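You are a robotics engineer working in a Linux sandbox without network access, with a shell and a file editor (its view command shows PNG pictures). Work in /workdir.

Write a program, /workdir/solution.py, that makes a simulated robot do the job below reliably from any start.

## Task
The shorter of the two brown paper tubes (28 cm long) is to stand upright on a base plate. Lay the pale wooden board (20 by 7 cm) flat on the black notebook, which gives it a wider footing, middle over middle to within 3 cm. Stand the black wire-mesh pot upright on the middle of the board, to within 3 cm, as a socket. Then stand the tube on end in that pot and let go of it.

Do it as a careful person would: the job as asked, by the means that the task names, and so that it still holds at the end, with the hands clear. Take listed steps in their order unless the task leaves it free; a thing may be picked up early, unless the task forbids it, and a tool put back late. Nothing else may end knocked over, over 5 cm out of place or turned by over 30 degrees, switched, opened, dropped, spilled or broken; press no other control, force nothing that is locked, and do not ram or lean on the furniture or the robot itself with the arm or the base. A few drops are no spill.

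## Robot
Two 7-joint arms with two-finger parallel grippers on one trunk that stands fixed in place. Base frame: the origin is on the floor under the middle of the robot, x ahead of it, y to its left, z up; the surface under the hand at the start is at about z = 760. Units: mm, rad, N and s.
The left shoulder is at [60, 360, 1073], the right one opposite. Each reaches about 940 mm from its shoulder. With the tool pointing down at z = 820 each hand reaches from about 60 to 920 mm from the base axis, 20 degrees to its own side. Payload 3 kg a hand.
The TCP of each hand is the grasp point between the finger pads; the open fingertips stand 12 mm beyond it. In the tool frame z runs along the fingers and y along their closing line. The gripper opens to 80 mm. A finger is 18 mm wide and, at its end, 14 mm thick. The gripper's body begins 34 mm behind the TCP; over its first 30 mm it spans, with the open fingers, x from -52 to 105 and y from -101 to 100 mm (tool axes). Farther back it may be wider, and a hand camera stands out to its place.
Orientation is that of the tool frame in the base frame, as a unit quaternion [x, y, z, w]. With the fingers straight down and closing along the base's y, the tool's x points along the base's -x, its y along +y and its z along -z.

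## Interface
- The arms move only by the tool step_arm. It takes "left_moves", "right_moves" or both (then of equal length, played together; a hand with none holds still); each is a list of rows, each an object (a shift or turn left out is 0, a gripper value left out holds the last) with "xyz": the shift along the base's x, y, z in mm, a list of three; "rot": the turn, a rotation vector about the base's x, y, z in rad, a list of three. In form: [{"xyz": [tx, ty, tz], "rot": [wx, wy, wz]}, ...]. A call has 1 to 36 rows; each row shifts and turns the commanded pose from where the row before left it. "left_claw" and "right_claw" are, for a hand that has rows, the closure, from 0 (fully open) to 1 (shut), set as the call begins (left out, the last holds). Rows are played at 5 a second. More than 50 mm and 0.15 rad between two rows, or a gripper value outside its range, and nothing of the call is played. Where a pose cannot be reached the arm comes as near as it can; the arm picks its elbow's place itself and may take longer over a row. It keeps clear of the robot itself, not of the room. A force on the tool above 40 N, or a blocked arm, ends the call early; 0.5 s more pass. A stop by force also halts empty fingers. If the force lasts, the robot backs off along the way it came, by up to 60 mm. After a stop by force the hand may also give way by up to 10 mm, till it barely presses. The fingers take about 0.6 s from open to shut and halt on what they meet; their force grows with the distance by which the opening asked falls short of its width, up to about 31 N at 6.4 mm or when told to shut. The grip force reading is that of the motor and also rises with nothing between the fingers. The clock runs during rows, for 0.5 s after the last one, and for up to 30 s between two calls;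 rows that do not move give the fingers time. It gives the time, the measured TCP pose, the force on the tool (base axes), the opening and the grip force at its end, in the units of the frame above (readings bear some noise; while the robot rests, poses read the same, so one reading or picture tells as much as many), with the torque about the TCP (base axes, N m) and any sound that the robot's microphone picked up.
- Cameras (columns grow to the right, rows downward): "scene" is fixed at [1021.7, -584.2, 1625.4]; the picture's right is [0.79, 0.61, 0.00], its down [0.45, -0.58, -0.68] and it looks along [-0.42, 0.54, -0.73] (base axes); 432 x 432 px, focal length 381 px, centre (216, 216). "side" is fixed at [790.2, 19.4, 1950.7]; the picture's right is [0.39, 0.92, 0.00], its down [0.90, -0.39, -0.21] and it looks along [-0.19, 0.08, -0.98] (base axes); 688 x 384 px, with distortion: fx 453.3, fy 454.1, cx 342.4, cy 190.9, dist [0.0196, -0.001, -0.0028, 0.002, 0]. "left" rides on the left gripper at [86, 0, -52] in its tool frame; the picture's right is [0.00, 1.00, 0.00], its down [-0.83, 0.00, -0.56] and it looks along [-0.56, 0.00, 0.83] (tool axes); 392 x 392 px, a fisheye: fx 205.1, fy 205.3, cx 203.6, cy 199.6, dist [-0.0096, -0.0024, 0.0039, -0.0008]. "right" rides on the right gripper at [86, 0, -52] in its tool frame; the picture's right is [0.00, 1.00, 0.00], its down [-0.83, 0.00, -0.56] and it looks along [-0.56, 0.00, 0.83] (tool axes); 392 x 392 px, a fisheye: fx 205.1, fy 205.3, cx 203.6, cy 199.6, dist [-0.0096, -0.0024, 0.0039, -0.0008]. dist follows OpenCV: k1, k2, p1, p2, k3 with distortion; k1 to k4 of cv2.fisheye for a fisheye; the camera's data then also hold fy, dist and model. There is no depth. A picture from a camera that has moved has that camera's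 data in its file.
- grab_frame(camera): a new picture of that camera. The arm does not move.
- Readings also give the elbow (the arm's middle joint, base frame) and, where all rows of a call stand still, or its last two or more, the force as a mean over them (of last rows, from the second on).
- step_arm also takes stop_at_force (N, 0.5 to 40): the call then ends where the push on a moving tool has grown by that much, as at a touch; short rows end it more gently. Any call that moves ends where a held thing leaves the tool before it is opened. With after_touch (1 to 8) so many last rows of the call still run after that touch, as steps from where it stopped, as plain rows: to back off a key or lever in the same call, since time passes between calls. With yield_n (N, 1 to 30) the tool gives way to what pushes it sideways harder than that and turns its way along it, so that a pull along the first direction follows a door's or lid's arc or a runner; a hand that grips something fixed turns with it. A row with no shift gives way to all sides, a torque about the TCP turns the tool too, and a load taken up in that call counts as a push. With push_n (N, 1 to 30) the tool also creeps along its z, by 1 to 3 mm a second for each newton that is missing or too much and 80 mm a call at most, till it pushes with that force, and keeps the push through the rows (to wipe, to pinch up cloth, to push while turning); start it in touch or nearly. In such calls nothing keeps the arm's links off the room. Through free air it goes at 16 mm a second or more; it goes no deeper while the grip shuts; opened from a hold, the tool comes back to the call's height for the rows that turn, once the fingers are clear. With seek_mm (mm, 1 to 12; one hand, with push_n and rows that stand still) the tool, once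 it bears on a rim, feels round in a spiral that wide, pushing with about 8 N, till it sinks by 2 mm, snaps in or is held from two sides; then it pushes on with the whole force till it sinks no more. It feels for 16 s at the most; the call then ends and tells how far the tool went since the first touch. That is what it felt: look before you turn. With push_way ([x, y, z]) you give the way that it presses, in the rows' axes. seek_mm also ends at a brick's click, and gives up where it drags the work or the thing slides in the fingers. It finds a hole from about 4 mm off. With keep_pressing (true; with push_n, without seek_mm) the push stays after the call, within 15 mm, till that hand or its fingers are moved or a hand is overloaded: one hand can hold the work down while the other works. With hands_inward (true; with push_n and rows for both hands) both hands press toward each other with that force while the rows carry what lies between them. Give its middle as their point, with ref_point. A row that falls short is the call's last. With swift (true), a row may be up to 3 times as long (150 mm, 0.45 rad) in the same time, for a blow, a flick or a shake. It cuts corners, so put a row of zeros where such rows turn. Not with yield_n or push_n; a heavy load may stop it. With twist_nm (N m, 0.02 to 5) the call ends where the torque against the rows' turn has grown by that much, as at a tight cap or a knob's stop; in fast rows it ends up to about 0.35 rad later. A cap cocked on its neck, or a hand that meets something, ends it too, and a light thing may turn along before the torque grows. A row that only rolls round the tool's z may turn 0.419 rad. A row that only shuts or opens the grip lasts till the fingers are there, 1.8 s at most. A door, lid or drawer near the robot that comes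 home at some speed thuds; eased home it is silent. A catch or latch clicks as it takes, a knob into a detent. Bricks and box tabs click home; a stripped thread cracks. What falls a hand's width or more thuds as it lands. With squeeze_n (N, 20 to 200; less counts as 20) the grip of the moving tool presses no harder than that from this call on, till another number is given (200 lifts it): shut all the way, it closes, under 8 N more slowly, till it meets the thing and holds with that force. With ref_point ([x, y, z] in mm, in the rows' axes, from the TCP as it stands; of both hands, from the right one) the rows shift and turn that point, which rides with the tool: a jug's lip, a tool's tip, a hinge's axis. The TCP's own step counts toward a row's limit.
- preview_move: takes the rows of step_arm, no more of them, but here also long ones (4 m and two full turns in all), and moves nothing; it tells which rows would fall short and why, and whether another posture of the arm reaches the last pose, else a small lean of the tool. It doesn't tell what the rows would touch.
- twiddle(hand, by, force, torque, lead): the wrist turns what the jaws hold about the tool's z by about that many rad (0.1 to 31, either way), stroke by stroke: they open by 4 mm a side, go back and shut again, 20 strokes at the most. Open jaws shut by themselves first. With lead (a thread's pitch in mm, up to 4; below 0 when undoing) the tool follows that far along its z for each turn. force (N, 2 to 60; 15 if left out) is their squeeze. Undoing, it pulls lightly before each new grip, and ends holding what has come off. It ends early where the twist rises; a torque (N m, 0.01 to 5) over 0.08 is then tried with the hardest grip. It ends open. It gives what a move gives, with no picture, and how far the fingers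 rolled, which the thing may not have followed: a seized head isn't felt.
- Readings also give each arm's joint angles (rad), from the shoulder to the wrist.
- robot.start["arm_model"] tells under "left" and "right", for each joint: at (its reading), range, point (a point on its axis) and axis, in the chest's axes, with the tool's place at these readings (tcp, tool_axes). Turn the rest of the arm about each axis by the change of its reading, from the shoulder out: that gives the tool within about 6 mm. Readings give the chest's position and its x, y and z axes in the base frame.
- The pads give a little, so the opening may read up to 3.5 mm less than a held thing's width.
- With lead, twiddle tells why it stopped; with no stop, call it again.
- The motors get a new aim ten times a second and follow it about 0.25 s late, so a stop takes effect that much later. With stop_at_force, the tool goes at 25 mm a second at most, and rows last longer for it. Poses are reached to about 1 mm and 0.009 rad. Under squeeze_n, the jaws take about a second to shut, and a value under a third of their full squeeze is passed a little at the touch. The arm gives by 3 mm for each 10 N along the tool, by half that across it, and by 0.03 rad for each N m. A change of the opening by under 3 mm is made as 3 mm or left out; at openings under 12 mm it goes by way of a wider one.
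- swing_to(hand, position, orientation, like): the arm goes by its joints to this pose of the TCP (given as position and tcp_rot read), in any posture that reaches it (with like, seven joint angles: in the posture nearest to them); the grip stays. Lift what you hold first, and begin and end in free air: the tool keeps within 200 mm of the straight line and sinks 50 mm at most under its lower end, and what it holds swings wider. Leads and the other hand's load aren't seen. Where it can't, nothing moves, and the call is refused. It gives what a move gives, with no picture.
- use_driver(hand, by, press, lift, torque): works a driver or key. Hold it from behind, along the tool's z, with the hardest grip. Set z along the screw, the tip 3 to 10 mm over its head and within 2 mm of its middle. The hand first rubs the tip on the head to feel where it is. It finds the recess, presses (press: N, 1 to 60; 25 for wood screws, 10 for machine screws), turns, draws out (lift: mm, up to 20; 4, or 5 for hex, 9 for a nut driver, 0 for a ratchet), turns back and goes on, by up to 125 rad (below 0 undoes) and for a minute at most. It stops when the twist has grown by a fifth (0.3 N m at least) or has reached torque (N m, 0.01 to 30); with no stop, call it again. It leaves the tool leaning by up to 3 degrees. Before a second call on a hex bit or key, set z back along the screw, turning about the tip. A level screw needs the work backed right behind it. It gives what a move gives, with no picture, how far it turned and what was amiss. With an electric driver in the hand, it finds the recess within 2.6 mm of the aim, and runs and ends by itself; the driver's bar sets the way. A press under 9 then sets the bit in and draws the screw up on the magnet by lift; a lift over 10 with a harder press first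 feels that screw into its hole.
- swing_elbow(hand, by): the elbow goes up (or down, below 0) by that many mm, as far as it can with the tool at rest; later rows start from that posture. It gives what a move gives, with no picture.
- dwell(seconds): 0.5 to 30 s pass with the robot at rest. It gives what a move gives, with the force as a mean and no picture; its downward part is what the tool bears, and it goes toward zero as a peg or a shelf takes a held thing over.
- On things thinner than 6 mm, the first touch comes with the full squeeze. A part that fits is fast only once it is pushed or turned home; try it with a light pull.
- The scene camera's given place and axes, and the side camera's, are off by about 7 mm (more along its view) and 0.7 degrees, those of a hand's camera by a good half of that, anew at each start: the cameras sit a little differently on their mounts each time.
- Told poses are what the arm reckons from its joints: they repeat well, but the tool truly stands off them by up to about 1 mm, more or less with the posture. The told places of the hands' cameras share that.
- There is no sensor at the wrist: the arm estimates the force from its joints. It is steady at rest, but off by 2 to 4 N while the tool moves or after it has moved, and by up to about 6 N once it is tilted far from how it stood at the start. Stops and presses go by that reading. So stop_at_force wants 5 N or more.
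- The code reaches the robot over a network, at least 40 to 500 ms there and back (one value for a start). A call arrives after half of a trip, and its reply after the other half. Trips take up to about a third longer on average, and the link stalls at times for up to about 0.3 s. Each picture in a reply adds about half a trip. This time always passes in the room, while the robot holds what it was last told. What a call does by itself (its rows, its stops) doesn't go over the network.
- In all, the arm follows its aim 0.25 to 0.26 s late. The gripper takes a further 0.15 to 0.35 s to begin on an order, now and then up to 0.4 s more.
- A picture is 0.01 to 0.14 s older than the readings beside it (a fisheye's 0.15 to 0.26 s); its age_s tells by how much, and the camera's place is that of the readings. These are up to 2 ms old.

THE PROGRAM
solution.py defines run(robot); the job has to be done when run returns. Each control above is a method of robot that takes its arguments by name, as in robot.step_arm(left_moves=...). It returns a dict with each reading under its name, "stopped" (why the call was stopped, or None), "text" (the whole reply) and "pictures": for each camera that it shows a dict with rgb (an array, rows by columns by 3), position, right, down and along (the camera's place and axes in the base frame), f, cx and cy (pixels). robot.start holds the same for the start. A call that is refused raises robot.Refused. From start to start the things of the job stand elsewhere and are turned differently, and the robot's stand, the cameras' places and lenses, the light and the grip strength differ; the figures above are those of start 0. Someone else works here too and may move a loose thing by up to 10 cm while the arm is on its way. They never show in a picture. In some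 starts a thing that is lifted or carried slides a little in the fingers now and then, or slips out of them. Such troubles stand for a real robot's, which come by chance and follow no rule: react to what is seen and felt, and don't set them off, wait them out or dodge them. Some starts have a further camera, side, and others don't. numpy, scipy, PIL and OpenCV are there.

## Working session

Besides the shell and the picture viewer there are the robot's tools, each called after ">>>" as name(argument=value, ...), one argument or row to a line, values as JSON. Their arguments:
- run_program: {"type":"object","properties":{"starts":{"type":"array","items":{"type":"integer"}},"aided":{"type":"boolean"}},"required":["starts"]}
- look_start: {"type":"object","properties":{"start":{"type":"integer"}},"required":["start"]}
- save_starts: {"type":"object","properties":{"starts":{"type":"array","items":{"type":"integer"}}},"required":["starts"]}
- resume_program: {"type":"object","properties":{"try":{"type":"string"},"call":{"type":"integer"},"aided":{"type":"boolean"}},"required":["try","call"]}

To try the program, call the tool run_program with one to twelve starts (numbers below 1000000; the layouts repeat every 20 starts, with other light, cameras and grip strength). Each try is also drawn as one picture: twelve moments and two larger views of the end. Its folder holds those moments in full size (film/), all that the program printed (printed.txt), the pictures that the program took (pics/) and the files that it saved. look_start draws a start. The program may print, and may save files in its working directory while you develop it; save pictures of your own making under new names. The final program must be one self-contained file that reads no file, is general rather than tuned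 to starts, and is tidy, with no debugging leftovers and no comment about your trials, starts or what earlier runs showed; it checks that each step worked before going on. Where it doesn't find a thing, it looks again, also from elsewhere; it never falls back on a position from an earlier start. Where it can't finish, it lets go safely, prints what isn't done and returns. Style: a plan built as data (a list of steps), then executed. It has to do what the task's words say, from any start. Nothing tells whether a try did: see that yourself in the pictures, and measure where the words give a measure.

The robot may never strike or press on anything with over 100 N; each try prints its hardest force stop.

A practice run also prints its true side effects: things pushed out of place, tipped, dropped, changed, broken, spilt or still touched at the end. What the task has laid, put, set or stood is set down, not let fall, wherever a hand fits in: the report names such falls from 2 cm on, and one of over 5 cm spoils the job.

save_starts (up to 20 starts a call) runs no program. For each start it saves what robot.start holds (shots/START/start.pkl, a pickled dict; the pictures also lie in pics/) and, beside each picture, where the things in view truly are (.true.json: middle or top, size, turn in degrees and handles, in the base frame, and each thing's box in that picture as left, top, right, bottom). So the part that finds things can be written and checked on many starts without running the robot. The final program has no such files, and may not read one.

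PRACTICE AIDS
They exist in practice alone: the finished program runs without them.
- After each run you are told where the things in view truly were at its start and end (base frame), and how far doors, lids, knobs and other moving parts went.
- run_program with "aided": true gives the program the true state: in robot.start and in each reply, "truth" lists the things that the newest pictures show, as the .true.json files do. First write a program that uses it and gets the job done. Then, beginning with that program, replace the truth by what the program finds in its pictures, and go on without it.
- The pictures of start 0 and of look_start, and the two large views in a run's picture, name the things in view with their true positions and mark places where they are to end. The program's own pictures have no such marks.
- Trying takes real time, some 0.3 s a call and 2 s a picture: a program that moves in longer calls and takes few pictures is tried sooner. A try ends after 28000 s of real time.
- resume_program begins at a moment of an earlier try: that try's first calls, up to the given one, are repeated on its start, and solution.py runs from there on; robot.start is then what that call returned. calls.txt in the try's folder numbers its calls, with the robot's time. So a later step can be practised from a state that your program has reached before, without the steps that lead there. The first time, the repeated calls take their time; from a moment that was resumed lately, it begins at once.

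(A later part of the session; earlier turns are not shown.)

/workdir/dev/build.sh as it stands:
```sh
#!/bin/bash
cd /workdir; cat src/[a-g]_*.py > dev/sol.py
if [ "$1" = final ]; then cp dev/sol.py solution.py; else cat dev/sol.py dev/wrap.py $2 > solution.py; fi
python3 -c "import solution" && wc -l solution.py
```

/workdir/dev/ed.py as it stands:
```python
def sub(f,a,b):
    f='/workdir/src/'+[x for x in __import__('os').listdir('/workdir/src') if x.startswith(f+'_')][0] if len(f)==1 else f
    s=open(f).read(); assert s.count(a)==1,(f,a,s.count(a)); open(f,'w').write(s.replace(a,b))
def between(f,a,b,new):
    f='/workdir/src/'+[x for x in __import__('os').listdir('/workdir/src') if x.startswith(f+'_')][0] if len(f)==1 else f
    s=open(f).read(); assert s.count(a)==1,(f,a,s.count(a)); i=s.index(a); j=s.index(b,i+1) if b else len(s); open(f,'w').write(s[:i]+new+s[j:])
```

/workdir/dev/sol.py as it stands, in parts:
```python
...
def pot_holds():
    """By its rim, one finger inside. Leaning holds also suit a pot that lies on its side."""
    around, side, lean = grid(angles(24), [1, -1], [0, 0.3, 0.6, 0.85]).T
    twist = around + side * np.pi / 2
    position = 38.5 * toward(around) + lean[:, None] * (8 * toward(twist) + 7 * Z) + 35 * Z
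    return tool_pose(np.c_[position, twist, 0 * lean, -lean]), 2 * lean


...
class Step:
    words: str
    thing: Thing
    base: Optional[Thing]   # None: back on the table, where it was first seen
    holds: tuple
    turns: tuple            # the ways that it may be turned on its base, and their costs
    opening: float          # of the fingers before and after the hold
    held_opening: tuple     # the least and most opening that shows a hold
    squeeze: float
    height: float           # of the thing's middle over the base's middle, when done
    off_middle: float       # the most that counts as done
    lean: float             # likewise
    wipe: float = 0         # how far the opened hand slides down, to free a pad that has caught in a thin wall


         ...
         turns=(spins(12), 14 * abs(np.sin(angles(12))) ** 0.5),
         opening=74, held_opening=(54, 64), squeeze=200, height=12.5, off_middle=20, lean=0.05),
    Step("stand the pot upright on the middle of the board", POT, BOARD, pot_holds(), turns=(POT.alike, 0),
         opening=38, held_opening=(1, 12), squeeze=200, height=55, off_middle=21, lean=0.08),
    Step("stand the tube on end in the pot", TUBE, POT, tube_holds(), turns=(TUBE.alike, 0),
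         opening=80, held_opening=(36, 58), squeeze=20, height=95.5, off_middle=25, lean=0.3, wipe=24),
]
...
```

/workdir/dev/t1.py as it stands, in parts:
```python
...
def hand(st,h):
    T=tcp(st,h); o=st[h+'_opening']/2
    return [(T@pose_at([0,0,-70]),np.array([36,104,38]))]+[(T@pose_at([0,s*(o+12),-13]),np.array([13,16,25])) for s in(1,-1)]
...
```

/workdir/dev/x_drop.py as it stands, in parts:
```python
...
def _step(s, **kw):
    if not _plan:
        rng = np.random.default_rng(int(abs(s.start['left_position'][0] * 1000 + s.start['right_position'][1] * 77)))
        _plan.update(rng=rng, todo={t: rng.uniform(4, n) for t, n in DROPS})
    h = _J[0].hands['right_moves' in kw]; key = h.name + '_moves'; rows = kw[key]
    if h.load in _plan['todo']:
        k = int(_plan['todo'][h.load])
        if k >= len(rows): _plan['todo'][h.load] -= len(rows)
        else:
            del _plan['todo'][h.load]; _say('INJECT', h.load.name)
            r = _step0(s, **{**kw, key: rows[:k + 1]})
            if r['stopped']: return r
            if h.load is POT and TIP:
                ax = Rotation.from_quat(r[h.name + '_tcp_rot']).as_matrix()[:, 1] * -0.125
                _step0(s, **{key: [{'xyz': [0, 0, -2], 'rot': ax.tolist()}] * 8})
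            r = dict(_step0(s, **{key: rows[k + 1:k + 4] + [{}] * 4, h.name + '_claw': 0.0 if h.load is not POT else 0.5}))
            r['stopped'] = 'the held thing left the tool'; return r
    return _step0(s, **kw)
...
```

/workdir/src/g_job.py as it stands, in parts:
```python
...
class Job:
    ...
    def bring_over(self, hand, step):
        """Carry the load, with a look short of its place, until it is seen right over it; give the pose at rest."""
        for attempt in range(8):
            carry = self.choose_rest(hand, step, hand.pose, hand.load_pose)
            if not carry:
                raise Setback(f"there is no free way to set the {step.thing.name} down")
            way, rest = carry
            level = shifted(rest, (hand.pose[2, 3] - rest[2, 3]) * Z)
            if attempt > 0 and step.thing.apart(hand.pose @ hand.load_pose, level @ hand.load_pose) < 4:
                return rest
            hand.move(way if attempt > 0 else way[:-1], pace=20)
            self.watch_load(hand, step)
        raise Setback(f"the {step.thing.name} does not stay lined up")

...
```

```bash
cd /workdir && python3 - <<'EOF'
import sys; sys.path.insert(0,'dev')
from ed import *
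sub('e','''    """By its rim, one finger inside. Leaning holds also suit a pot that lies on its side."""''',
 '''    """By its rim, one finger inside. Leaning holds are a last resort, as for a pot that lies on its side."""''')
sub('e','0 * lean, -lean]), 2 * lean','0 * lean, -lean]), 2 * lean + 14 * (lean > 0)')
sub('e','''    height: float           # of the thing's middle over the base's middle, when done
''','''    play: float             # how well it has to be lined up before it is lowered
    height: float           # of the thing's middle over the base's middle, when done
''')
sub('e','squeeze=200, height=12.5','squeeze=200, play=9, height=12.5')
sub('e','squeeze=200, height=55','squeeze=200, play=5, height=55')
sub('e','squeeze=20, height=95.5','squeeze=20, play=4, height=95.5')
sub('g','level @ hand.load_pose) < 4:','level @ hand.load_pose) < step.play:')
EOF
dev/build.sh dev; export OMP_NUM_THREADS=1 OPENBLAS_NUM_THREADS=1; timeout 550 python3 dev/mock.py 0 120 | tail -8; python3 dev/mock.py 3 | sed -n '14,26p'
```

```text
1078 solution.py
0 of 120 with setbacks; mean rows 516.4333333333333 cpu 0.9733333333333334
('right', [776, -50, 902, 260, 0, -20])
('right', [650, -340, 1080, 180, -14, 0])
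('left', [650, 340, 1080, 180, 14, 0])
('right', [609, -131, 1045, 215, 0, -46])
('left', [686, 484, 984, 220, 0, 0])
('left', [686, 484, 984, 220, 0, 0])
('left', [687, 484, 899, 220, 0, 0])
('left', [687, 485, 844, 220, 0, 0])
('left', [687, 485, 844, 220, 0, 0])
('left', [738, 124, 916, 230, 0, 0])
('left', [754, 17, 916, 230, 0, 0])
('left', [755, 16, 880, 230, 0, 0])
('left', [755, 16, 869, 230, 0, 0])
```

>>> run_program(
  starts=[83,84,87],
  aided=true,
)

```text
start 83: the program ran to its end; ended at 289 s after 175 calls; force stops 0; side effects: none; picture: runs/025_start83/film.png
truly, at the start (base frame, mm): scrap board middle [841.0, -358.0, 766.0], turned 90.0 degrees; notebook middle [782.0, -9.0, 766.0], turned 170.0 degrees; pen pot middle [711.0, 455.0, 809.0], turned 100.0 degrees; short kraft paper roll middle [840.0, 190.0, 788.0], turned -180.0 degrees
truly, at the end (base frame, mm): scrap board middle [781.0, -12.0, 779.0], turned 80.0 degrees; notebook middle [782.0, -9.0, 766.0], turned 170.0 degrees; pen pot middle [779.0, -14.0, 834.0], turned 118.0 degrees; short kraft paper roll middle [779.0, -15.0, 930.0], turned 56.0 degrees; bone folder middle [905.0, -315.0, 763.0], turned 96.0 degrees; glue stick cap middle [985.0, -350.0, 842.0], turned -70.0 degrees; spare slat middle [905.0, 470.0, 762.0], turned 91.0 degrees; glue nozzle cap middle [1025.0, -230.0, 896.0], turned -110.0 degrees; glue stick middle [985.0, -350.0, 804.0], turned -70.0 degrees
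truly, parts that move: spring clamp arm turns from 0 (shut) to 36 (open) degrees: -0 at the start, -0 to -0 on the way, -0 at the end; spring clamp arm turns from 0 (shut) to 36 (open) degrees: -0 at the start, -0 to -0 on the way, -0 at the end; stapler arm turns from 0 (shut) to 9 (open) degrees: -0 at the start, -0 to -0 on the way, -0 at the end; spring clamp arm turns from 0 (shut) to 36 (open) degrees: -0 at the start, -0 to -0 on the way, -0 at the end; binder clip handle turns from 0 (shut) to 42 (open) degrees: -0 at the start, -0 to -0 on the way, -0 at the end; binder clip handle turns from 0 (shut) to 42 (open) degrees: -0 at the start, -0 to -0 on the way, -0 at the end; left glasses arm turns from 0 (shut) to 72 (open) degrees: 0 at the start, 0 to 0 on the way, 0 at the end; binder clip handle turns from 0 (shut) to 42 (open) degrees: -0 at the start, -0 to -0 on the way, -0 at the end
Setback: the board slipped out of the fingers.
Setback: the tube slipped out of the fingers.
Done.

start 84: the program ran to its end; ended at 195 s after 99 calls; force stops 0; side effects: none; picture: runs/025_start84/film.png
truly, at the start (base frame, mm): scrap board middle [841.0, -410.0, 766.0], turned 90.0 degrees; notebook middle [716.0, -106.0, 766.0], turned 140.0 degrees; pen pot middle [772.0, 280.0, 809.0], turned -119.0 degrees; short kraft paper roll middle [840.0, 140.0, 788.0], turned -180.0 degrees
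truly, at the end (base frame, mm): scrap board middle [717.0, -104.0, 779.0], turned 51.0 degrees; notebook middle [716.0, -106.0, 766.0], turned 140.0 degrees; pen pot middle [716.0, -104.0, 834.0], turned -105.0 degrees; short kraft paper roll middle [716.0, -104.0, 930.0], turned -137.0 degrees; bone folder middle [905.0, -365.0, 763.0], turned 96.0 degrees; glue stick cap middle [985.0, -400.0, 842.0], turned -70.0 degrees; spare slat middle [905.0, 420.0, 762.0], turned 91.0 degrees; glue nozzle cap middle [1025.0, -280.0, 896.0], turned -110.0 degrees; glue stick middle [985.0, -400.0, 804.0], turned -70.0 degrees
truly, parts that move: spring clamp arm turns from 0 (shut) to 36 (open) degrees: -0 at the start, -0 to -0 on the way, -0 at the end; spring clamp arm turns from 0 (shut) to 36 (open) degrees: -0 at the start, -0 to -0 on the way, -0 at the end; stapler arm turns from 0 (shut) to 9 (open) degrees: -0 at the start, -0 to -0 on the way, -0 at the end; binder clip handle turns from 0 (shut) to 42 (open) degrees: -0 at the start, -0 to -0 on the way, -0 at the end; binder clip handle turns from 0 (shut) to 42 (open) degrees: -0 at the start, -0 to -0 on the way, -0 at the end; left glasses arm turns from 0 (shut) to 72 (open) degrees: 0 at the start, 0 to 0 on the way, 0 at the end; binder clip handle turns from 0 (shut) to 42 (open) degrees: -0 at the start, -0 to -0 on the way, -0 at the end
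Done.

start 87: the program ran to its end; ended at 189 s after 108 calls; force stops 0; side effects: none; picture: runs/025_start87/film.png
truly, at the start (base frame, mm): scrap board middle [595.0, -234.0, 766.0], turned 90.0 degrees; notebook middle [636.0, 65.0, 766.0], turned 89.0 degrees; pen pot middle [680.0, 507.0, 809.0], turned -57.0 degrees; short kraft paper roll middle [740.0, 190.0, 788.0], turned -180.0 degrees; stapler arm middle [835.0, -79.0, 801.0], turned to -0.0 degrees (shut 0.0, open 9.0); glue nozzle cap middle [925.0, -230.0, 896.0], turned -110.0 degrees
truly, at the end (base frame, mm): scrap board middle [645.0, 64.0, 779.0], turned -1.0 degrees; notebook middle [636.0, 65.0, 766.0], turned 89.0 degrees; pen pot middle [643.0, 62.0, 834.0], turned -61.0 degrees; short kraft paper roll middle [640.0, 60.0, 930.0], turned -143.0 degrees; glue stick cap middle [885.0, -350.0, 842.0], turned -70.0 degrees; glue nozzle cap middle [925.0, -230.0, 896.0], turned -110.0 degrees; bone folder middle [805.0, -315.0, 763.0], turned 96.0 degrees; glue stick middle [885.0, -350.0, 804.0], turned -70.0 degrees; spare slat middle [805.0, 470.0, 762.0], turned 91.0 degrees; spring clamp arm middle [867.0, -470.0, 773.0], turned to -0.0 degrees (shut 0.0, open 36.0); white glue bottle middle [925.0, -230.0, 823.0], turned -110.0 degrees; spring clamp middle [864.0, -501.0, 773.0], turned 2.0 degrees; stapler arm middle [835.0, -79.0, 801.0], turned to -0.0 degrees (shut 0.0, open 9.0); bamboo skewer middle [924.0, 459.0, 761.0], turned 90.0 degrees; spring clamp arm middle [841.0, -589.0, 773.0], turned to -0.0 degrees (shut 0.0, open 36.0); bamboo skewer middle [939.0, 441.0, 761.0], turned 89.0 degrees
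truly, parts that move: stapler arm turns from 0 (shut) to 9 (open) degrees: -0 at the start, -0 to -0 on the way, -0 at the end; spring clamp arm turns from 0 (shut) to 36 (open) degrees: -0 at the start, -0 to -0 on the way, -0 at the end; spring clamp arm turns from 0 (shut) to 36 (open) degrees: -0 at the start, -0 to -0 on the way, -0 at the end; spring clamp arm turns from 0 (shut) to 36 (open) degrees: -0 at the start, -0 to -0 on the way, -0 at the end; binder clip handle turns from 0 (shut) to 42 (open) degrees: -0 at the start, -0 to -0 on the way, -0 at the end; binder clip handle turns from 0 (shut) to 42 (open) degrees: -0 at the start, -0 to -0 on the way, -0 at the end; binder clip handle turns from 0 (shut) to 42 (open) degrees: -0 at the start, -0 to -0 on the way, -0 at the end; left glasses arm turns from 0 (shut) to 72 (open) degrees: 0 at the start, 0 to 0 on the way, 0 at the end
Done.
```

```bash
cd /workdir && grep -B4 -A3 "SETBACK" runs/025_start83/res.txt | cut -c1-200; echo; grep -B1 -A1 "left the tool" runs/0{1[0-9],2[345]}_*/res.txt | grep -E "roll|board" | cut -c1-230 | sed 's/stopped in row/row/; s/the held thing left the tool//'
```

```text
  65.9 #37 find board [13] True [0.87, 0.87] [842, -358, 766] yaw 89 lean 0.0 err [1.2, 0.4, 0.0]
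  69.4 #38   mv r 13 [842, -358, 777] [269, 0, -20] op73.9/0 F [2, 2, 1] 
  71.4 #39   mv r 5 [842, -358, 776] [270, 0, -20] op59.2/43 F [1, 2, 1] 
  74.4 #41   mv r 19 [820, -232, 849] [265, 0, -20] op8.4/0 F [1, 2, 0] stopped in row 12 (right hand): the held thing left the tool board[826, -263, 766]y82t0
  74.4 #41 SETBACK the board slipped out of the fingers
  76.8 #42   mv r 9 [817, -273, 962] [264, 0, -20] op0.0/33 F [0, 2, -1] 
  81.8 #43   mv r 19 [651, -340, 1080] [180, -14, 0] op79.8/0 F [1, 2, -1] 
  83.1 #44   mv l 4 [650, 340, 1080] [180, 14, 0] op80.0/0 F [-1, 1, -1] 
--
 183.1 #117 find tube [40] True [0.65, 0.81] [839, 190, 788] yaw -1 lean 90.0 err [-0.9, -0.2, 0.0]
 186.4 #118   mv l 12 [794, 191, 792] [179, 0, 0] op80.0/0 F [0, 2, -1] 
 190.2 #119   mv l 5 [794, 190, 792] [179, 0, 0] op45.5/19 F [0, 2, 0] 
 192.5 #121   mv l 35 [774, 185, 890] [198, 0, 0] op35.7/0 F [-2, 2, 1] stopped in row 9 (left hand): the held thing left the tool roll[815, 247, 788]y-162t152
 192.5 #121 SETBACK the tube slipped out of the fingers
 195.0 #122   mv l 10 [773, 185, 1010] [198, 0, -1] op0.0/0 F [-1, 1, -3]  roll[811, 256, 788]y-164t178
 198.2 #123   mv l 10 [651, 340, 1080] [180, 14, 0] op79.8/0 F [0, 1, 0] 
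 201.6 #124   mv r 14 [650, -340, 1080] [180, -14, 0] op80.0/0 F [2, 2, 1] 

runs/011_start9/res.txt: 149.6 #89   mv l 36 [811, 202, 985] [197, 0, 0] op28.6 F [0, 2, -2] row 15 (left hand):  roll[780, 303, 789]y18t156
runs/012_start10/res.txt-  38.5 #19 SETBACK the board slipped out of the fingers
runs/012_start10/res.txt:  77.4 #37   mv r 23 [649, -20, 847] [194, 0, 0] op8.7/0 F [-1, -1, 0] row 23 (right hand):  board[645, -6, 779]y14t0
runs/012_start10/res.txt-  77.4 #37 SETBACK the board slipped out of the fingers
runs/014_start7/res.txt- 190.6 #9   mv l 4 [612, 78, 953] [253, 0, 90] op79.9/0 F [-2, 1, 0]  roll[608, 70, 931]y-104t90
runs/014_start7/res.txt: 193.0 #10   mv l 5 [612, 78, 952] [253, 0, 90] op50.0/5 F [-2, 1, 0] row 5 (left hand):  roll[610, 70, 931]y-124t90
runs/014_start7/res.txt- 194.2 #11   mv l 3 [611, 77, 958] [253, 0, 90] op50.0/5 F [-2, 1, -2]  roll[609, 69, 937]y-126t90
runs/014_start7/res.txt- 213.2 #21   mv l 3 [610, 74, 958] [281, 0, 90] op51.7/6 F [-2, 3, 0]  roll[610, 72, 936]y179t90
runs/014_start7/res.txt: 214.2 #22   mv l 9 [609, 74, 953] [281, 0, 90] op49.7/0 F [-2, 3, 2] row 4 (left hand):  roll[611, 72, 931]y-5t90
runs/016_start9/res.txt- 241.9 #25   mv l 3 [722, 32, 959] [267, 0, 90] op44.5/25 F [-3, 0, -4]  roll[722, 27, 937]y15t90
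runs/016_start9/res.txt- 267.5 #40   mv l 3 [722, 33, 959] [272, 0, 90] op48.2/8 F [-2, -1, -2]  roll[722, 28, 937]y6t90
runs/016_start9/res.txt- 295.6 #55   mv l 3 [723, 32, 959] [270, 0, 90] op44.5/27 F [-4, 0, -3]  roll[722, 28, 937]y147t90
runs/016_start9/res.txt- 390.0 #106   mv l 3 [720, 32, 959] [288, 0, 90] op47.9/9 F [-5, -1, -3]  roll[721, 28, 937]y-168t90
runs/016_start9/res.txt- 530.8 #185   mv l 3 [726, 30, 959] [274, 0, 90] op44.5/26 F [-3, -1, -3]  roll[726, 25, 937]y74t90
runs/016_start9/res.txt- 556.6 #200   mv l 3 [727, 30, 959] [279, 0, 90] op44.5/26 F [-4, -2, -4]  roll[727, 26, 936]y69t90
runs/016_start9/res.txt- 583.7 #215   mv l 3 [728, 28, 959] [258, 0, 90] op44.5/26 F [-3, -3, -3]  roll[727, 25, 937]y14t90
runs/016_start9/res.txt- 611.4 #230   mv l 3 [728, 32, 959] [258, 0, 90] op45.4/28 F [-3, 0, -3]  roll[727, 25, 937]y127t90
runs/016_start9/res.txt- 664.4 #260   mv l 3 [728, 27, 959] [262, 0, 90] op44.5/26 F [-2, 0, -3]  roll[727, 26, 937]y11t90
runs/016_start9/res.txt- 717.8 #290   mv l 3 [728, 26, 959] [259, 0, 90] op44.5/26 F [-2, 0, -2]  roll[728, 25, 937]y-24t90
runs/016_start9/res.txt- 772.8 #320   mv l 3 [727, 28, 959] [279, 0, 90] op44.5/26 F [-1, -1, -2]  roll[727, 24, 936]y29t90
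runs/016_start9/res.txt- 798.7 #335   mv l 3 [726, 27, 959] [286, 0, 90] op44.5/25 F [-3, -1, -1]  roll[727, 25, 937]y49t90
runs/016_start9/res.txt- 878.6 #380   mv l 3 [727, 30, 959] [274, 0, 90] op44.5/25 F [-3, -1, -3]  roll[727, 25, 937]y33t90
runs/016_start9/res.txt- 905.4 #395   mv l 3 [727, 28, 959] [280, 0, 90] op44.5/26 F [-4, 0, -3]  roll[727, 24, 937]y66t90
runs/016_start9/res.txt- 986.1 #440   mv l 4 [716, 34, 959] [267, 0, 90] op47.3/5 F [0, -2, -3]  pot[726, 26, 834]y-3t0 roll[716, 29, 936]y-116t90
runs/016_start9/res.txt: 987.2 #441   mv l 8 [716, 34, 956] [266, 0, 90] op44.5/26 F [-2, -1, 0] row 3 (left hand):  roll[715, 30, 931]y-70t90
runs/016_start9/res.txt- 989.1 #442   mv l 5 [716, 34, 955] [266, 0, 90] op79.5/0 F [-2, 0, -2]  roll[719, 28, 931]y44t90
runs/016_start9/res.txt-1010.8 #455   mv l 3 [725, 31, 959] [276, 0, 90] op44.5/26 F [-3, -1, -4]  roll[726, 26, 937]y65t90
runs/018_start1/res.txt-  37.8 #17   mv r 5 [764, -302, 775] [270, 0, 0] op59.3/33 F [2, 1, 1]  board[765, -301, 766]y90t0
runs/018_start1/res.txt:  40.8 #19   mv r 23 [743, -190, 847] [248, 0, 0] op6.5/0 F [0, -1, 1] row 11 (right hand):  board[748, -216, 766]y71t0
runs/018_start1/res.txt-  40.8 #19 SETBACK the board slipped out of the fingers
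runs/018_start1/res.txt-  77.2 #39 load board [10, 11] [0.74] prior 0.75 kept [706, 10, 838] yaw 50 lean 0.1 err [-0.3, -1.2, -0.4]
runs/018_start1/res.txt:  79.8 #41   mv r 12 [707, 7, 835] [229, 0, 0] op47.8/0 F [2, -1, -1] row 4 (right hand):  board[707, 9, 779]y49t0
runs/018_start1/res.txt-  79.8 #41 SETBACK the board slipped out of the fingers
runs/023_start76/res.txt:  45.0 #19   mv r 19 [557, -246, 846] [112, 0, 0] op17.6/0 F [0, -1, 2] row 9 (right hand):  board[549, -275, 766]y102t0
runs/023_start76/res.txt-  45.0 #19 SETBACK the board slipped out of the fingers
runs/023_start76/res.txt-  83.6 #39 SETBACK the board slipped out of the fingers
runs/023_start78/res.txt:  42.5 #19   mv r 15 [701, -307, 847] [269, 0, 0] op0.0/21 F [1, 0, 0] row 8 (right hand):  board[696, -333, 766]y89t0
runs/023_start78/res.txt-  42.5 #19 SETBACK the board slipped out of the fingers
runs/024_start92/res.txt:  46.1 #21   mv r 19 [664, -197, 847] [259, 0, 0] op0.0/22 F [-1, 0, -2] row 12 (right hand):  board[670, -226, 766]y82t0
runs/024_start92/res.txt-  46.1 #21 SETBACK the board slipped out of the fingers
runs/025_start83/res.txt:  74.4 #41   mv r 19 [820, -232, 849] [265, 0, -20] op8.4/0 F [1, 2, 0] row 12 (right hand):  board[826, -263, 766]y82t0
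runs/025_start83/res.txt-  74.4 #41 SETBACK the board slipped out of the fingers
runs/025_start83/res.txt: 192.5 #121   mv l 35 [774, 185, 890] [198, 0, 0] op35.7/0 F [-2, 2, 1] row 9 (left hand):  roll[815, 247, 788]y-162t152
```

```bash
cd /workdir && for d in runs/02[0-2]_*; do n=$(grep " disc tube" $d/res.txt | tr -d '[],' | awk '{e=sqrt($(NF-2)^2+$(NF-1)^2); if (e>20) c++} END{print c+0}'); [ $n -gt 0 ] && { echo "$d $n"; grep -E "disc tube|SETBACK" $d/res.txt | cut -c1-150 | awk 'NR<=16'; }; done
```

```text
runs/020_start48 40
   5.1 #6 disc tube [2, 3] 0.67 [0.67, 0.67, 0.68] [778, 287, 788] yaw 18 lean 90.0 err [-0.5, -1.6, 0.0]
  99.4 #55 SETBACK the pot slipped out of the fingers
 205.9 #110 SETBACK the tube slipped out of the fingers
 218.1 #115 disc tube [34, 35] 0.54 [0.54, 0.54, 0.56] [542, 389, 902] yaw 0 lean 0.0 err [-32.0, 342.2, 873.5]
 230.9 #121 disc tube [36, 37] 0.54 [0.45, 0.45, 0.44] [542, 389, 902] yaw 0 lean 0.0 err [-32.0, 342.2, 873.5]
 241.8 #127 disc tube [38, 39] 0.54 [0.48, 0.48, 0.56] [542, 389, 902] yaw 0 lean 0.0 err [-32.0, 342.2, 873.5]
 254.4 #133 disc tube [40, 41] 0.54 [0.53, 0.53, 0.56] [542, 389, 902] yaw 0 lean 0.0 err [-32.0, 342.2, 873.5]
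 265.4 #139 disc tube [42, 43] 0.54 [0.45, 0.45, 0.48] [542, 389, 902] yaw 0 lean 0.0 err [-32.0, 342.2, 873.5]
 283.7 #147 SETBACK the tube is not where it was seen before
 297.5 #152 disc tube [45, 46] 0.56 [0.56, 0.56, 0.59] [541, 396, 902] yaw 0 lean 0.0 err [-32.8, 348.7, 873.5]
 309.7 #158 disc tube [47, 48] 0.56 [0.45, 0.45, 0.46] [541, 396, 902] yaw 0 lean 0.0 err [-32.8, 348.7, 873.5]
 320.4 #164 disc tube [49, 50] 0.56 [0.47, 0.47, 0.52] [541, 396, 902] yaw 0 lean 0.0 err [-32.8, 348.7, 873.5]
 333.1 #170 disc tube [51, 52] 0.56 [0.51, 0.5, 0.5] [541, 396, 902] yaw 0 lean 0.0 err [-32.8, 348.7, 873.5]
 344.0 #176 disc tube [53, 54] 0.56 [0.45, 0.45, 0.46] [541, 396, 902] yaw 0 lean 0.0 err [-32.8, 348.7, 873.5]
 362.4 #184 SETBACK the tube is not where it was seen before
 376.3 #189 disc tube [56, 57] 0.57 [0.57, 0.57, 0.56] [542, 395, 902] yaw 0 lean 0.0 err [-32.3, 348.0, 873.5]
```

```bash
cd /workdir && dev/build.sh final && awk 'length>120{print FILENAME": "FNR": "length}' solution.py; python3 - <<'EOF'
import ast,re,collections
src=open('/workdir/solution.py').read(); t=ast.parse(src)
defs=[]
for n in ast.walk(t):
    if isinstance(n,(ast.FunctionDef,ast.ClassDef)): defs.append(n.name)
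    elif isinstance(n,ast.Name) and isinstance(n.ctx,ast.Store): defs.append(n.id)
    elif isinstance(n,ast.Attribute) and isinstance(n.ctx,ast.Store): defs.append(n.attr)
    elif isinstance(n,ast.alias): defs.append(n.asname or n.name)
    elif isinstance(n,ast.arg): defs.append(n.arg)
loads=collections.Counter([n.id for n in ast.walk(t) if isinstance(n,ast.Name) and isinstance(n.ctx,ast.Load)]+[n.attr for n in ast.walk(t) if isinstance(n,ast.Attribute) and isinstance(n.ctx,ast.Load)])
print('unused:',sorted({d for d in defs if not loads[d]}))
print(re.findall(r'truth|open\(|pickle|trial|start \d',src))
EOF
```

```text
1003 solution.py
unused: ['_', '__init__', 'run']
[]
```

>>> run_program(
  starts=[100,101,102,103,104,105,106,107,108,109],
)

```text
start 100: the program ran to its end; ended at 223 s after 113 calls; force stops 0; side effects: none; picture: runs/026_start100/film.png
truly, at the start (base frame, mm): scrap board middle [705.0, -344.0, 766.0], turned 90.0 degrees; notebook middle [678.0, -135.0, 766.0], turned -90.0 degrees; pen pot middle [728.0, 498.0, 809.0], turned 172.0 degrees; short kraft paper roll middle [693.0, 234.0, 788.0], turned 172.0 degrees
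truly, at the end (base frame, mm): scrap board middle [675.0, -140.0, 779.0], turned -179.0 degrees; notebook middle [678.0, -135.0, 766.0], turned -90.0 degrees; pen pot middle [674.0, -139.0, 834.0], turned 172.0 degrees; short kraft paper roll middle [674.0, -136.0, 930.0], turned -143.0 degrees; glue stick cap middle [935.0, -350.0, 842.0], turned -70.0 degrees; bone folder middle [855.0, -315.0, 763.0], turned 96.0 degrees; glue nozzle cap middle [975.0, -230.0, 896.0], turned -110.0 degrees; glue stick middle [935.0, -350.0, 804.0], turned -70.0 degrees; spare slat middle [855.0, 470.0, 762.0], turned 91.0 degrees; spring clamp arm middle [917.0, -470.0, 773.0], turned to -0.0 degrees (shut 0.0, open 36.0); white glue bottle middle [975.0, -230.0, 823.0], turned -110.0 degrees; spring clamp middle [914.0, -501.0, 773.0], turned 2.0 degrees; stapler arm middle [885.0, -78.0, 801.0], turned to -0.0 degrees (shut 0.0, open 9.0)
truly, parts that move: spring clamp arm turns from 0 (shut) to 36 (open) degrees: -0 at the start, -0 to -0 on the way, -0 at the end; stapler arm turns from 0 (shut) to 9 (open) degrees: -0 at the start, -0 to -0 on the way, -0 at the end; binder clip handle turns from 0 (shut) to 42 (open) degrees: -0 at the start, -0 to -0 on the way, -0 at the end; spring clamp arm turns from 0 (shut) to 36 (open) degrees: -0 at the start, -0 to -0 on the way, -0 at the end; spring clamp arm turns from 0 (shut) to 36 (open) degrees: -0 at the start, -0 to -0 on the way, -0 at the end; binder clip handle turns from 0 (shut) to 42 (open) degrees: -0 at the start, -0 to -0 on the way, -0 at the end; binder clip handle turns from 0 (shut) to 42 (open) degrees: -0 at the start, -0 to -0 on the way, -0 at the end
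Next: lay the board flat on the middle of the notebook.
Setback: the board is not where it was seen before.
Next: lay the board flat on the middle of the notebook.
Next: stand the pot upright on the middle of the board.
Next: stand the tube on end in the pot.
Done.

start 101: the program ran to its end; ended at 254 s after 141 calls; force stops 0; side effects: none; picture: runs/026_start101/film.png
truly, at the start (base frame, mm): scrap board middle [763.0, -301.0, 766.0], turned 90.0 degrees; notebook middle [705.0, 12.0, 766.0], turned -41.0 degrees; pen pot middle [780.0, 360.0, 809.0], turned 25.0 degrees; short kraft paper roll middle [790.0, 190.0, 788.0], turned -180.0 degrees
truly, at the end (base frame, mm): scrap board middle [708.0, 9.0, 779.0], turned 48.0 degrees; notebook middle [705.0, 12.0, 766.0], turned -41.0 degrees; pen pot middle [711.0, 11.0, 834.0], turned 7.0 degrees; short kraft paper roll middle [718.0, 15.0, 930.0], turned 28.0 degrees; glue stick cap middle [935.0, -350.0, 842.0], turned -70.0 degrees; bone folder middle [855.0, -315.0, 763.0], turned 96.0 degrees; glue nozzle cap middle [975.0, -230.0, 896.0], turned -110.0 degrees; glue stick middle [935.0, -350.0, 804.0], turned -70.0 degrees; spare slat middle [855.0, 470.0, 762.0], turned 91.0 degrees; spring clamp arm middle [917.0, -470.0, 773.0], turned to -0.0 degrees (shut 0.0, open 36.0); white glue bottle middle [975.0, -230.0, 823.0], turned -110.0 degrees; spring clamp middle [914.0, -501.0, 773.0], turned 2.0 degrees; stapler arm middle [885.0, -78.0, 801.0], turned to -0.0 degrees (shut 0.0, open 9.0)
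truly, parts that move: spring clamp arm turns from 0 (shut) to 36 (open) degrees: -0 at the start, -0 to -0 on the way, -0 at the end; stapler arm turns from 0 (shut) to 9 (open) degrees: -0 at the start, -0 to -0 on the way, -0 at the end; spring clamp arm turns from 0 (shut) to 36 (open) degrees: -0 at the start, -0 to -0 on the way, -0 at the end; spring clamp arm turns from 0 (shut) to 36 (open) degrees: -0 at the start, -0 to -0 on the way, -0 at the end; binder clip handle turns from 0 (shut) to 42 (open) degrees: -0 at the start, -0 to -0 on the way, -0 at the end; binder clip handle turns from 0 (shut) to 42 (open) degrees: -0 at the start, -0 to -0 on the way, -0 at the end; binder clip handle turns from 0 (shut) to 42 (open) degrees: -0 at the start, -0 to -0 on the way, -0 at the end; left glasses arm turns from 0 (shut) to 72 (open) degrees: 0 at the start, 0 to 0 on the way, 0 at the end
Next: lay the board flat on the middle of the notebook.
Setback: the board slipped out of the fingers.
Next: lay the board flat on the middle of the notebook.
Next: stand the pot upright on the middle of the board.
Next: stand the tube on end in the pot.
Setback: the tube slipped out of the fingers.
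Next: stand the tube on end in the pot.
Done.

start 102: the program ran to its end; ended at 204 s after 116 calls; force stops 0; side effects: none; picture: runs/026_start102/film.png
truly, at the start (base frame, mm): scrap board middle [644.0, -365.0, 766.0], turned 90.0 degrees; notebook middle [680.0, -35.0, 766.0], turned -66.0 degrees; pen pot middle [604.0, 408.0, 809.0], turned -71.0 degrees; short kraft paper roll middle [790.0, 190.0, 788.0], turned -180.0 degrees; glue nozzle cap middle [975.0, -230.0, 896.0], turned -110.0 degrees; stapler arm middle [885.0, -78.0, 801.0], turned to -0.0 degrees (shut 0.0, open 9.0)
truly, at the end (base frame, mm): scrap board middle [684.0, -40.0, 779.0], turned 24.0 degrees; notebook middle [680.0, -35.0, 766.0], turned -66.0 degrees; pen pot middle [684.0, -40.0, 834.0], turned -66.0 degrees; short kraft paper roll middle [681.0, -41.0, 930.0], turned -143.0 degrees; glue stick cap middle [935.0, -350.0, 842.0], turned -70.0 degrees; bone folder middle [855.0, -315.0, 763.0], turned 96.0 degrees; glue nozzle cap middle [975.0, -230.0, 896.0], turned -110.0 degrees; glue stick middle [935.0, -350.0, 804.0], turned -70.0 degrees; spare slat middle [855.0, 470.0, 762.0], turned 91.0 degrees; spring clamp arm middle [917.0, -470.0, 773.0], turned to -0.0 degrees (shut 0.0, open 36.0); white glue bottle middle [975.0, -230.0, 823.0], turned -110.0 degrees; spring clamp middle [914.0, -501.0, 773.0], turned 2.0 degrees; stapler arm middle [885.0, -78.0, 801.0], turned to -0.0 degrees (shut 0.0, open 9.0)
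truly, parts that move: stapler arm turns from 0 (shut) to 9 (open) degrees: -0 at the start, -0 to -0 on the way, -0 at the end; spring clamp arm turns from 0 (shut) to 36 (open) degrees: -0 at the start, -0 to -0 on the way, -0 at the end; spring clamp arm turns from 0 (shut) to 36 (open) degrees: -0 at the start, -0 to -0 on the way, -0 at the end; spring clamp arm turns from 0 (shut) to 36 (open) degrees: -0 at the start, -0 to -0 on the way, -0 at the end; binder clip handle turns from 0 (shut) to 42 (open) degrees: -0 at the start, -0 to -0 on the way, -0 at the end; binder clip handle turns from 0 (shut) to 42 (open) degrees: -0 at the start, -0 to -0 on the way, -0 at the end; left glasses arm turns from 0 (shut) to 72 (open) degrees: 0 at the start, 0 to 0 on the way, 0 at the end; binder clip handle turns from 0 (shut) to 42 (open) degrees: -0 at the start, -0 to -0 on the way, -0 at the end
Next: lay the board flat on the middle of the notebook.
Next: stand the pot upright on the middle of the board.
Setback: the pot is not where it was seen before.
Next: stand the pot upright on the middle of the board.
Next: stand the tube on end in the pot.
Done.

start 103: the program ran to its end; ended at 183 s after 97 calls; force stops 0; side effects: none; picture: runs/026_start103/film.png
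truly, at the start (base frame, mm): scrap board middle [841.0, -358.0, 766.0], turned 90.0 degrees; notebook middle [782.0, -9.0, 766.0], turned 170.0 degrees; pen pot middle [711.0, 455.0, 809.0], turned 100.0 degrees; short kraft paper roll middle [840.0, 190.0, 788.0], turned -180.0 degrees
truly, at the end (base frame, mm): scrap board middle [779.0, -12.0, 779.0], turned 80.0 degrees; notebook middle [782.0, -9.0, 766.0], turned 170.0 degrees; pen pot middle [779.0, -13.0, 834.0], turned 125.0 degrees; short kraft paper roll middle [781.0, -12.0, 930.0], turned -123.0 degrees; bone folder middle [905.0, -315.0, 763.0], turned 96.0 degrees; glue stick cap middle [985.0, -350.0, 842.0], turned -70.0 degrees; spare slat middle [905.0, 470.0, 762.0], turned 91.0 degrees; glue nozzle cap middle [1025.0, -230.0, 896.0], turned -110.0 degrees; glue stick middle [985.0, -350.0, 804.0], turned -70.0 degrees
truly, parts that move: spring clamp arm turns from 0 (shut) to 36 (open) degrees: -0 at the start, -0 to -0 on the way, -0 at the end; spring clamp arm turns from 0 (shut) to 36 (open) degrees: -0 at the start, -0 to -0 on the way, -0 at the end; stapler arm turns from 0 (shut) to 9 (open) degrees: -0 at the start, -0 to -0 on the way, -0 at the end; binder clip handle turns from 0 (shut) to 42 (open) degrees: -0 at the start, -0 to -0 on the way, -0 at the end; binder clip handle turns from 0 (shut) to 42 (open) degrees: -0 at the start, -0 to -0 on the way, -0 at the end; left glasses arm turns from 0 (shut) to 72 (open) degrees: 0 at the start, 0 to 0 on the way, 0 at the end; binder clip handle turns from 0 (shut) to 42 (open) degrees: -0 at the start, -0 to -0 on the way, -0 at the end
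Next: lay the board flat on the middle of the notebook.
Next: stand the pot upright on the middle of the board.
Next: stand the tube on end in the pot.
Done.

start 104: the program ran to its end; ended at 200 s after 99 calls; force stops 0; side effects: none; picture: runs/026_start104/film.png
truly, at the start (base frame, mm): scrap board middle [841.0, -410.0, 766.0], turned 90.0 degrees; notebook middle [716.0, -106.0, 766.0], turned 140.0 degrees; pen pot middle [772.0, 280.0, 809.0], turned -119.0 degrees; short kraft paper roll middle [840.0, 140.0, 788.0], turned -180.0 degrees
truly, at the end (base frame, mm): scrap board middle [709.0, -106.0, 779.0], turned 51.0 degrees; notebook middle [716.0, -106.0, 766.0], turned 140.0 degrees; pen pot middle [707.0, -106.0, 834.0], turned -110.0 degrees; short kraft paper roll middle [703.0, -105.0, 930.0], turned -136.0 degrees; bone folder middle [905.0, -365.0, 763.0], turned 96.0 degrees; glue stick cap middle [985.0, -400.0, 842.0], turned -70.0 degrees; spare slat middle [905.0, 420.0, 762.0], turned 91.0 degrees; glue nozzle cap middle [1025.0, -280.0, 896.0], turned -110.0 degrees; glue stick middle [985.0, -400.0, 804.0], turned -70.0 degrees
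truly, parts that move: spring clamp arm turns from 0 (shut) to 36 (open) degrees: -0 at the start, -0 to -0 on the way, -0 at the end; spring clamp arm turns from 0 (shut) to 36 (open) degrees: -0 at the start, -0 to -0 on the way, -0 at the end; stapler arm turns from 0 (shut) to 9 (open) degrees: -0 at the start, -0 to -0 on the way, -0 at the end; binder clip handle turns from 0 (shut) to 42 (open) degrees: -0 at the start, -0 to -0 on the way, -0 at the end; binder clip handle turns from 0 (shut) to 42 (open) degrees: -0 at the start, -0 to -0 on the way, -0 at the end; spring clamp arm turns from 0 (shut) to 36 (open) degrees: -0 at the start, -0 to -0 on the way, -0 at the end; left glasses arm turns from 0 (shut) to 72 (open) degrees: 0 at the start, 0 to 0 on the way, 0 at the end; binder clip handle turns from 0 (shut) to 42 (open) degrees: -0 at the start, -0 to -0 on the way, -0 at the end
Next: lay the board flat on the middle of the notebook.
Next: stand the pot upright on the middle of the board.
Next: stand the tube on end in the pot.
Done.

start 105: the program ran to its end; ended at 335 s after 155 calls; force stops 0; side effects: none; picture: runs/026_start105/film.png
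truly, at the start (base frame, mm): scrap board middle [701.0, -333.0, 766.0], turned 90.0 degrees; notebook middle [713.0, -5.0, 766.0], turned -176.0 degrees; pen pot middle [677.0, 364.0, 809.0], turned 85.0 degrees; short kraft paper roll middle [846.0, 339.0, 788.0], turned -88.0 degrees
truly, at the end (base frame, mm): scrap board middle [715.0, -3.0, 779.0], turned 94.0 degrees; notebook middle [713.0, -5.0, 766.0], turned -176.0 degrees; pen pot middle [715.0, -4.0, 834.0], turned 87.0 degrees; short kraft paper roll middle [713.0, -1.0, 931.0], turned -66.0 degrees; bone folder middle [905.0, -315.0, 763.0], turned 96.0 degrees; glue stick cap middle [985.0, -350.0, 842.0], turned -70.0 degrees; spare slat middle [905.0, 470.0, 762.0], turned 91.0 degrees; glue nozzle cap middle [1025.0, -230.0, 896.0], turned -110.0 degrees; glue stick middle [985.0, -350.0, 804.0], turned -70.0 degrees
truly, parts that move: spring clamp arm turns from 0 (shut) to 36 (open) degrees: -0 at the start, -0 to -0 on the way, -0 at the end; stapler arm turns from 0 (shut) to 9 (open) degrees: -0 at the start, -0 to -0 on the way, -0 at the end; spring clamp arm turns from 0 (shut) to 36 (open) degrees: -0 at the start, -0 to -0 on the way, -0 at the end; binder clip handle turns from 0 (shut) to 42 (open) degrees: -0 at the start, -0 to -0 on the way, -0 at the end; binder clip handle turns from 0 (shut) to 42 (open) degrees: -0 at the start, -0 to -0 on the way, -0 at the end; binder clip handle turns from 0 (shut) to 42 (open) degrees: -0 at the start, -0 to -0 on the way, -0 at the end
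Next: lay the board flat on the middle of the notebook.
Next: stand the pot upright on the middle of the board.
Next: stand the tube on end in the pot.
Setback: the tube does not come to rest at the right height.
Next: stand the tube on end in the pot.
Done.

start 106: the program ran to its end; ended at 196 s after 113 calls; force stops 0; side effects: none; picture: runs/026_start106/film.png
truly, at the start (base frame, mm): scrap board middle [670.0, -321.0, 766.0], turned 90.0 degrees; notebook middle [695.0, -68.0, 766.0], turned -153.0 degrees; pen pot middle [721.0, 297.0, 809.0], turned -62.0 degrees; short kraft paper roll middle [790.0, 190.0, 788.0], turned -180.0 degrees
truly, at the end (base frame, mm): scrap board middle [694.0, -68.0, 779.0], turned 118.0 degrees; notebook middle [695.0, -68.0, 766.0], turned -153.0 degrees; pen pot middle [695.0, -69.0, 834.0], turned -50.0 degrees; short kraft paper roll middle [695.0, -70.0, 930.0], turned -141.0 degrees; glue stick cap middle [935.0, -350.0, 842.0], turned -70.0 degrees; bone folder middle [855.0, -315.0, 763.0], turned 96.0 degrees; glue nozzle cap middle [975.0, -230.0, 896.0], turned -110.0 degrees; glue stick middle [935.0, -350.0, 804.0], turned -70.0 degrees; spare slat middle [855.0, 470.0, 762.0], turned 91.0 degrees; spring clamp arm middle [917.0, -470.0, 773.0], turned to -0.0 degrees (shut 0.0, open 36.0); white glue bottle middle [975.0, -230.0, 823.0], turned -110.0 degrees; spring clamp middle [914.0, -501.0, 773.0], turned 2.0 degrees; stapler arm middle [885.0, -78.0, 801.0], turned to -0.0 degrees (shut 0.0, open 9.0)
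truly, parts that move: spring clamp arm turns from 0 (shut) to 36 (open) degrees: -0 at the start, -0 to -0 on the way, -0 at the end; stapler arm turns from 0 (shut) to 9 (open) degrees: -0 at the start, -0 to -0 on the way, -0 at the end; spring clamp arm turns from 0 (shut) to 36 (open) degrees: -0 at the start, -0 to -0 on the way, -0 at the end; spring clamp arm turns from 0 (shut) to 36 (open) degrees: -0 at the start, -0 to -0 on the way, -0 at the end; binder clip handle turns from 0 (shut) to 42 (open) degrees: -0 at the start, -0 to -0 on the way, -0 at the end; binder clip handle turns from 0 (shut) to 42 (open) degrees: -0 at the start, -0 to -0 on the way, -0 at the end; binder clip handle turns from 0 (shut) to 42 (open) degrees: -0 at the start, -0 to -0 on the way, -0 at the end; left glasses arm turns from 0 (shut) to 72 (open) degrees: 0 at the start, 0 to 0 on the way, 0 at the end
Next: lay the board flat on the middle of the notebook.
Setback: the board is not where it was seen before.
Next: lay the board flat on the middle of the notebook.
Next: stand the pot upright on the middle of the board.
Next: stand the tube on end in the pot.
Done.

start 107: the program ran to its end; ended at 178 s after 99 calls; force stops 0; side effects: none; picture: runs/026_start107/film.png
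truly, at the start (base frame, mm): scrap board middle [595.0, -234.0, 766.0], turned 90.0 degrees; notebook middle [636.0, 65.0, 766.0], turned 89.0 degrees; pen pot middle [680.0, 507.0, 809.0], turned -56.0 degrees; short kraft paper roll middle [740.0, 190.0, 788.0], turned -180.0 degrees
truly, at the end (base frame, mm): scrap board middle [635.0, 65.0, 779.0], turned -2.0 degrees; notebook middle [636.0, 65.0, 766.0], turned 89.0 degrees; pen pot middle [632.0, 66.0, 834.0], turned -58.0 degrees; short kraft paper roll middle [629.0, 65.0, 930.0], turned -144.0 degrees; glue stick cap middle [885.0, -350.0, 842.0], turned -70.0 degrees; glue nozzle cap middle [925.0, -230.0, 896.0], turned -110.0 degrees; bone folder middle [805.0, -315.0, 763.0], turned 96.0 degrees; glue stick middle [885.0, -350.0, 804.0], turned -70.0 degrees; spare slat middle [805.0, 470.0, 762.0], turned 91.0 degrees; spring clamp arm middle [867.0, -470.0, 773.0], turned to -0.0 degrees (shut 0.0, open 36.0); white glue bottle middle [925.0, -230.0, 823.0], turned -110.0 degrees; spring clamp middle [864.0, -501.0, 773.0], turned 2.0 degrees; stapler arm middle [835.0, -78.0, 801.0], turned to -0.0 degrees (shut 0.0, open 9.0); bamboo skewer middle [924.0, 460.0, 761.0], turned 90.0 degrees; spring clamp arm middle [841.0, -589.0, 773.0], turned to -0.0 degrees (shut 0.0, open 36.0); bamboo skewer middle [939.0, 441.0, 761.0], turned 89.0 degrees
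truly, parts that move: spring clamp arm turns from 0 (shut) to 36 (open) degrees: -0 at the start, -0 to -0 on the way, -0 at the end; stapler arm turns from 0 (shut) to 9 (open) degrees: -0 at the start, -0 to -0 on the way, -0 at the end; spring clamp arm turns from 0 (shut) to 36 (open) degrees: -0 at the start, -0 to -0 on the way, -0 at the end; spring clamp arm turns from 0 (shut) to 36 (open) degrees: -0 at the start, -0 to -0 on the way, -0 at the end; binder clip handle turns from 0 (shut) to 42 (open) degrees: -0 at the start, -0 to -0 on the way, -0 at the end; binder clip handle turns from 0 (shut) to 42 (open) degrees: -0 at the start, -0 to -0 on the way, -0 at the end; binder clip handle turns from 0 (shut) to 42 (open) degrees: -0 at the start, -0 to -0 on the way, -0 at the end; left glasses arm turns from 0 (shut) to 72 (open) degrees: 0 at the start, 0 to 0 on the way, 0 at the end
Next: lay the board flat on the middle of the notebook.
Next: stand the pot upright on the middle of the board.
Next: stand the tube on end in the pot.
Done.

start 108: the program ran to its end; ended at 218 s after 103 calls; force stops 0; side effects: none; picture: runs/026_start108/film.png
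truly, at the start (base frame, mm): scrap board middle [591.0, -282.0, 766.0], turned 90.0 degrees; notebook middle [723.0, -14.0, 766.0], turned -30.0 degrees; pen pot middle [653.0, 476.0, 809.0], turned 170.0 degrees; short kraft paper roll middle [778.0, 289.0, 788.0], turned 17.0 degrees; glue nozzle cap middle [975.0, -180.0, 896.0], turned -110.0 degrees; stapler arm middle [885.0, -28.0, 801.0], turned to -0.0 degrees (shut 0.0, open 9.0)
truly, at the end (base frame, mm): scrap board middle [727.0, -17.0, 779.0], turned 61.0 degrees; notebook middle [723.0, -14.0, 766.0], turned -30.0 degrees; pen pot middle [725.0, -18.0, 834.0], turned 180.0 degrees; short kraft paper roll middle [725.0, -17.0, 931.0], turned -16.0 degrees; glue stick cap middle [935.0, -300.0, 842.0], turned -70.0 degrees; bone folder middle [855.0, -265.0, 763.0], turned 96.0 degrees; glue stick middle [935.0, -300.0, 804.0], turned -70.0 degrees; glue nozzle cap middle [975.0, -180.0, 896.0], turned -110.0 degrees; spring clamp arm middle [917.0, -420.0, 773.0], turned to -0.0 degrees (shut 0.0, open 36.0); spare slat middle [855.0, 520.0, 762.0], turned 91.0 degrees; spring clamp middle [914.0, -451.0, 773.0], turned 2.0 degrees; spring clamp arm middle [891.0, -539.0, 773.0], turned to -0.0 degrees (shut 0.0, open 36.0)
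truly, parts that move: stapler arm turns from 0 (shut) to 9 (open) degrees: -0 at the start, -0 to -0 on the way, -0 at the end; spring clamp arm turns from 0 (shut) to 36 (open) degrees: -0 at the start, -0 to -0 on the way, -0 at the end; spring clamp arm turns from 0 (shut) to 36 (open) degrees: -0 at the start, -0 to -0 on the way, -0 at the end; binder clip handle turns from 0 (shut) to 42 (open) degrees: -0 at the start, -0 to -0 on the way, -0 at the end; spring clamp arm turns from 0 (shut) to 36 (open) degrees: -0 at the start, -0 to -0 on the way, -0 at the end; binder clip handle turns from 0 (shut) to 42 (open) degrees: -0 at the start, -0 to -0 on the way, -0 at the end; left glasses arm turns from 0 (shut) to 72 (open) degrees: 0 at the start, 0 to 0 on the way, 0 at the end
Next: lay the board flat on the middle of the notebook.
Next: stand the pot upright on the middle of the board.
Next: stand the tube on end in the pot.
Done.

start 109: the program ran to its end; ended at 194 s after 99 calls; force stops 0; side effects: none; picture: runs/026_start109/film.png
truly, at the start (base frame, mm): scrap board middle [662.0, -243.0, 766.0], turned 90.0 degrees; notebook middle [723.0, 28.0, 766.0], turned -119.0 degrees; pen pot middle [680.0, 361.0, 809.0], turned -13.0 degrees; short kraft paper roll middle [864.0, 254.0, 788.0], turned -6.0 degrees
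truly, at the end (base frame, mm): scrap board middle [722.0, 30.0, 779.0], turned -30.0 degrees; notebook middle [723.0, 28.0, 766.0], turned -119.0 degrees; pen pot middle [719.0, 31.0, 834.0], turned -12.0 degrees; short kraft paper roll middle [718.0, 27.0, 931.0], turned 138.0 degrees; bone folder middle [905.0, -315.0, 763.0], turned 96.0 degrees; glue stick cap middle [985.0, -350.0, 842.0], turned -70.0 degrees; spare slat middle [905.0, 470.0, 762.0], turned 91.0 degrees; glue nozzle cap middle [1025.0, -230.0, 896.0], turned -110.0 degrees; glue stick middle [985.0, -350.0, 804.0], turned -70.0 degrees
truly, parts that move: stapler arm turns from 0 (shut) to 9 (open) degrees: -0 at the start, -0 to -0 on the way, -0 at the end; spring clamp arm turns from 0 (shut) to 36 (open) degrees: -0 at the start, -0 to -0 on the way, -0 at the end; spring clamp arm turns from 0 (shut) to 36 (open) degrees: -0 at the start, -0 to -0 on the way, -0 at the end; binder clip handle turns from 0 (shut) to 42 (open) degrees: -0 at the start, -0 to -0 on the way, -0 at the end; binder clip handle turns from 0 (shut) to 42 (open) degrees: -0 at the start, -0 to -0 on the way, -0 at the end; binder clip handle turns from 0 (shut) to 42 (open) degrees: -0 at the start, -0 to -0 on the way, -0 at the end
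Next: lay the board flat on the middle of the notebook.
Next: stand the pot upright on the middle of the board.
Next: stand the tube on end in the pot.
Done.
```

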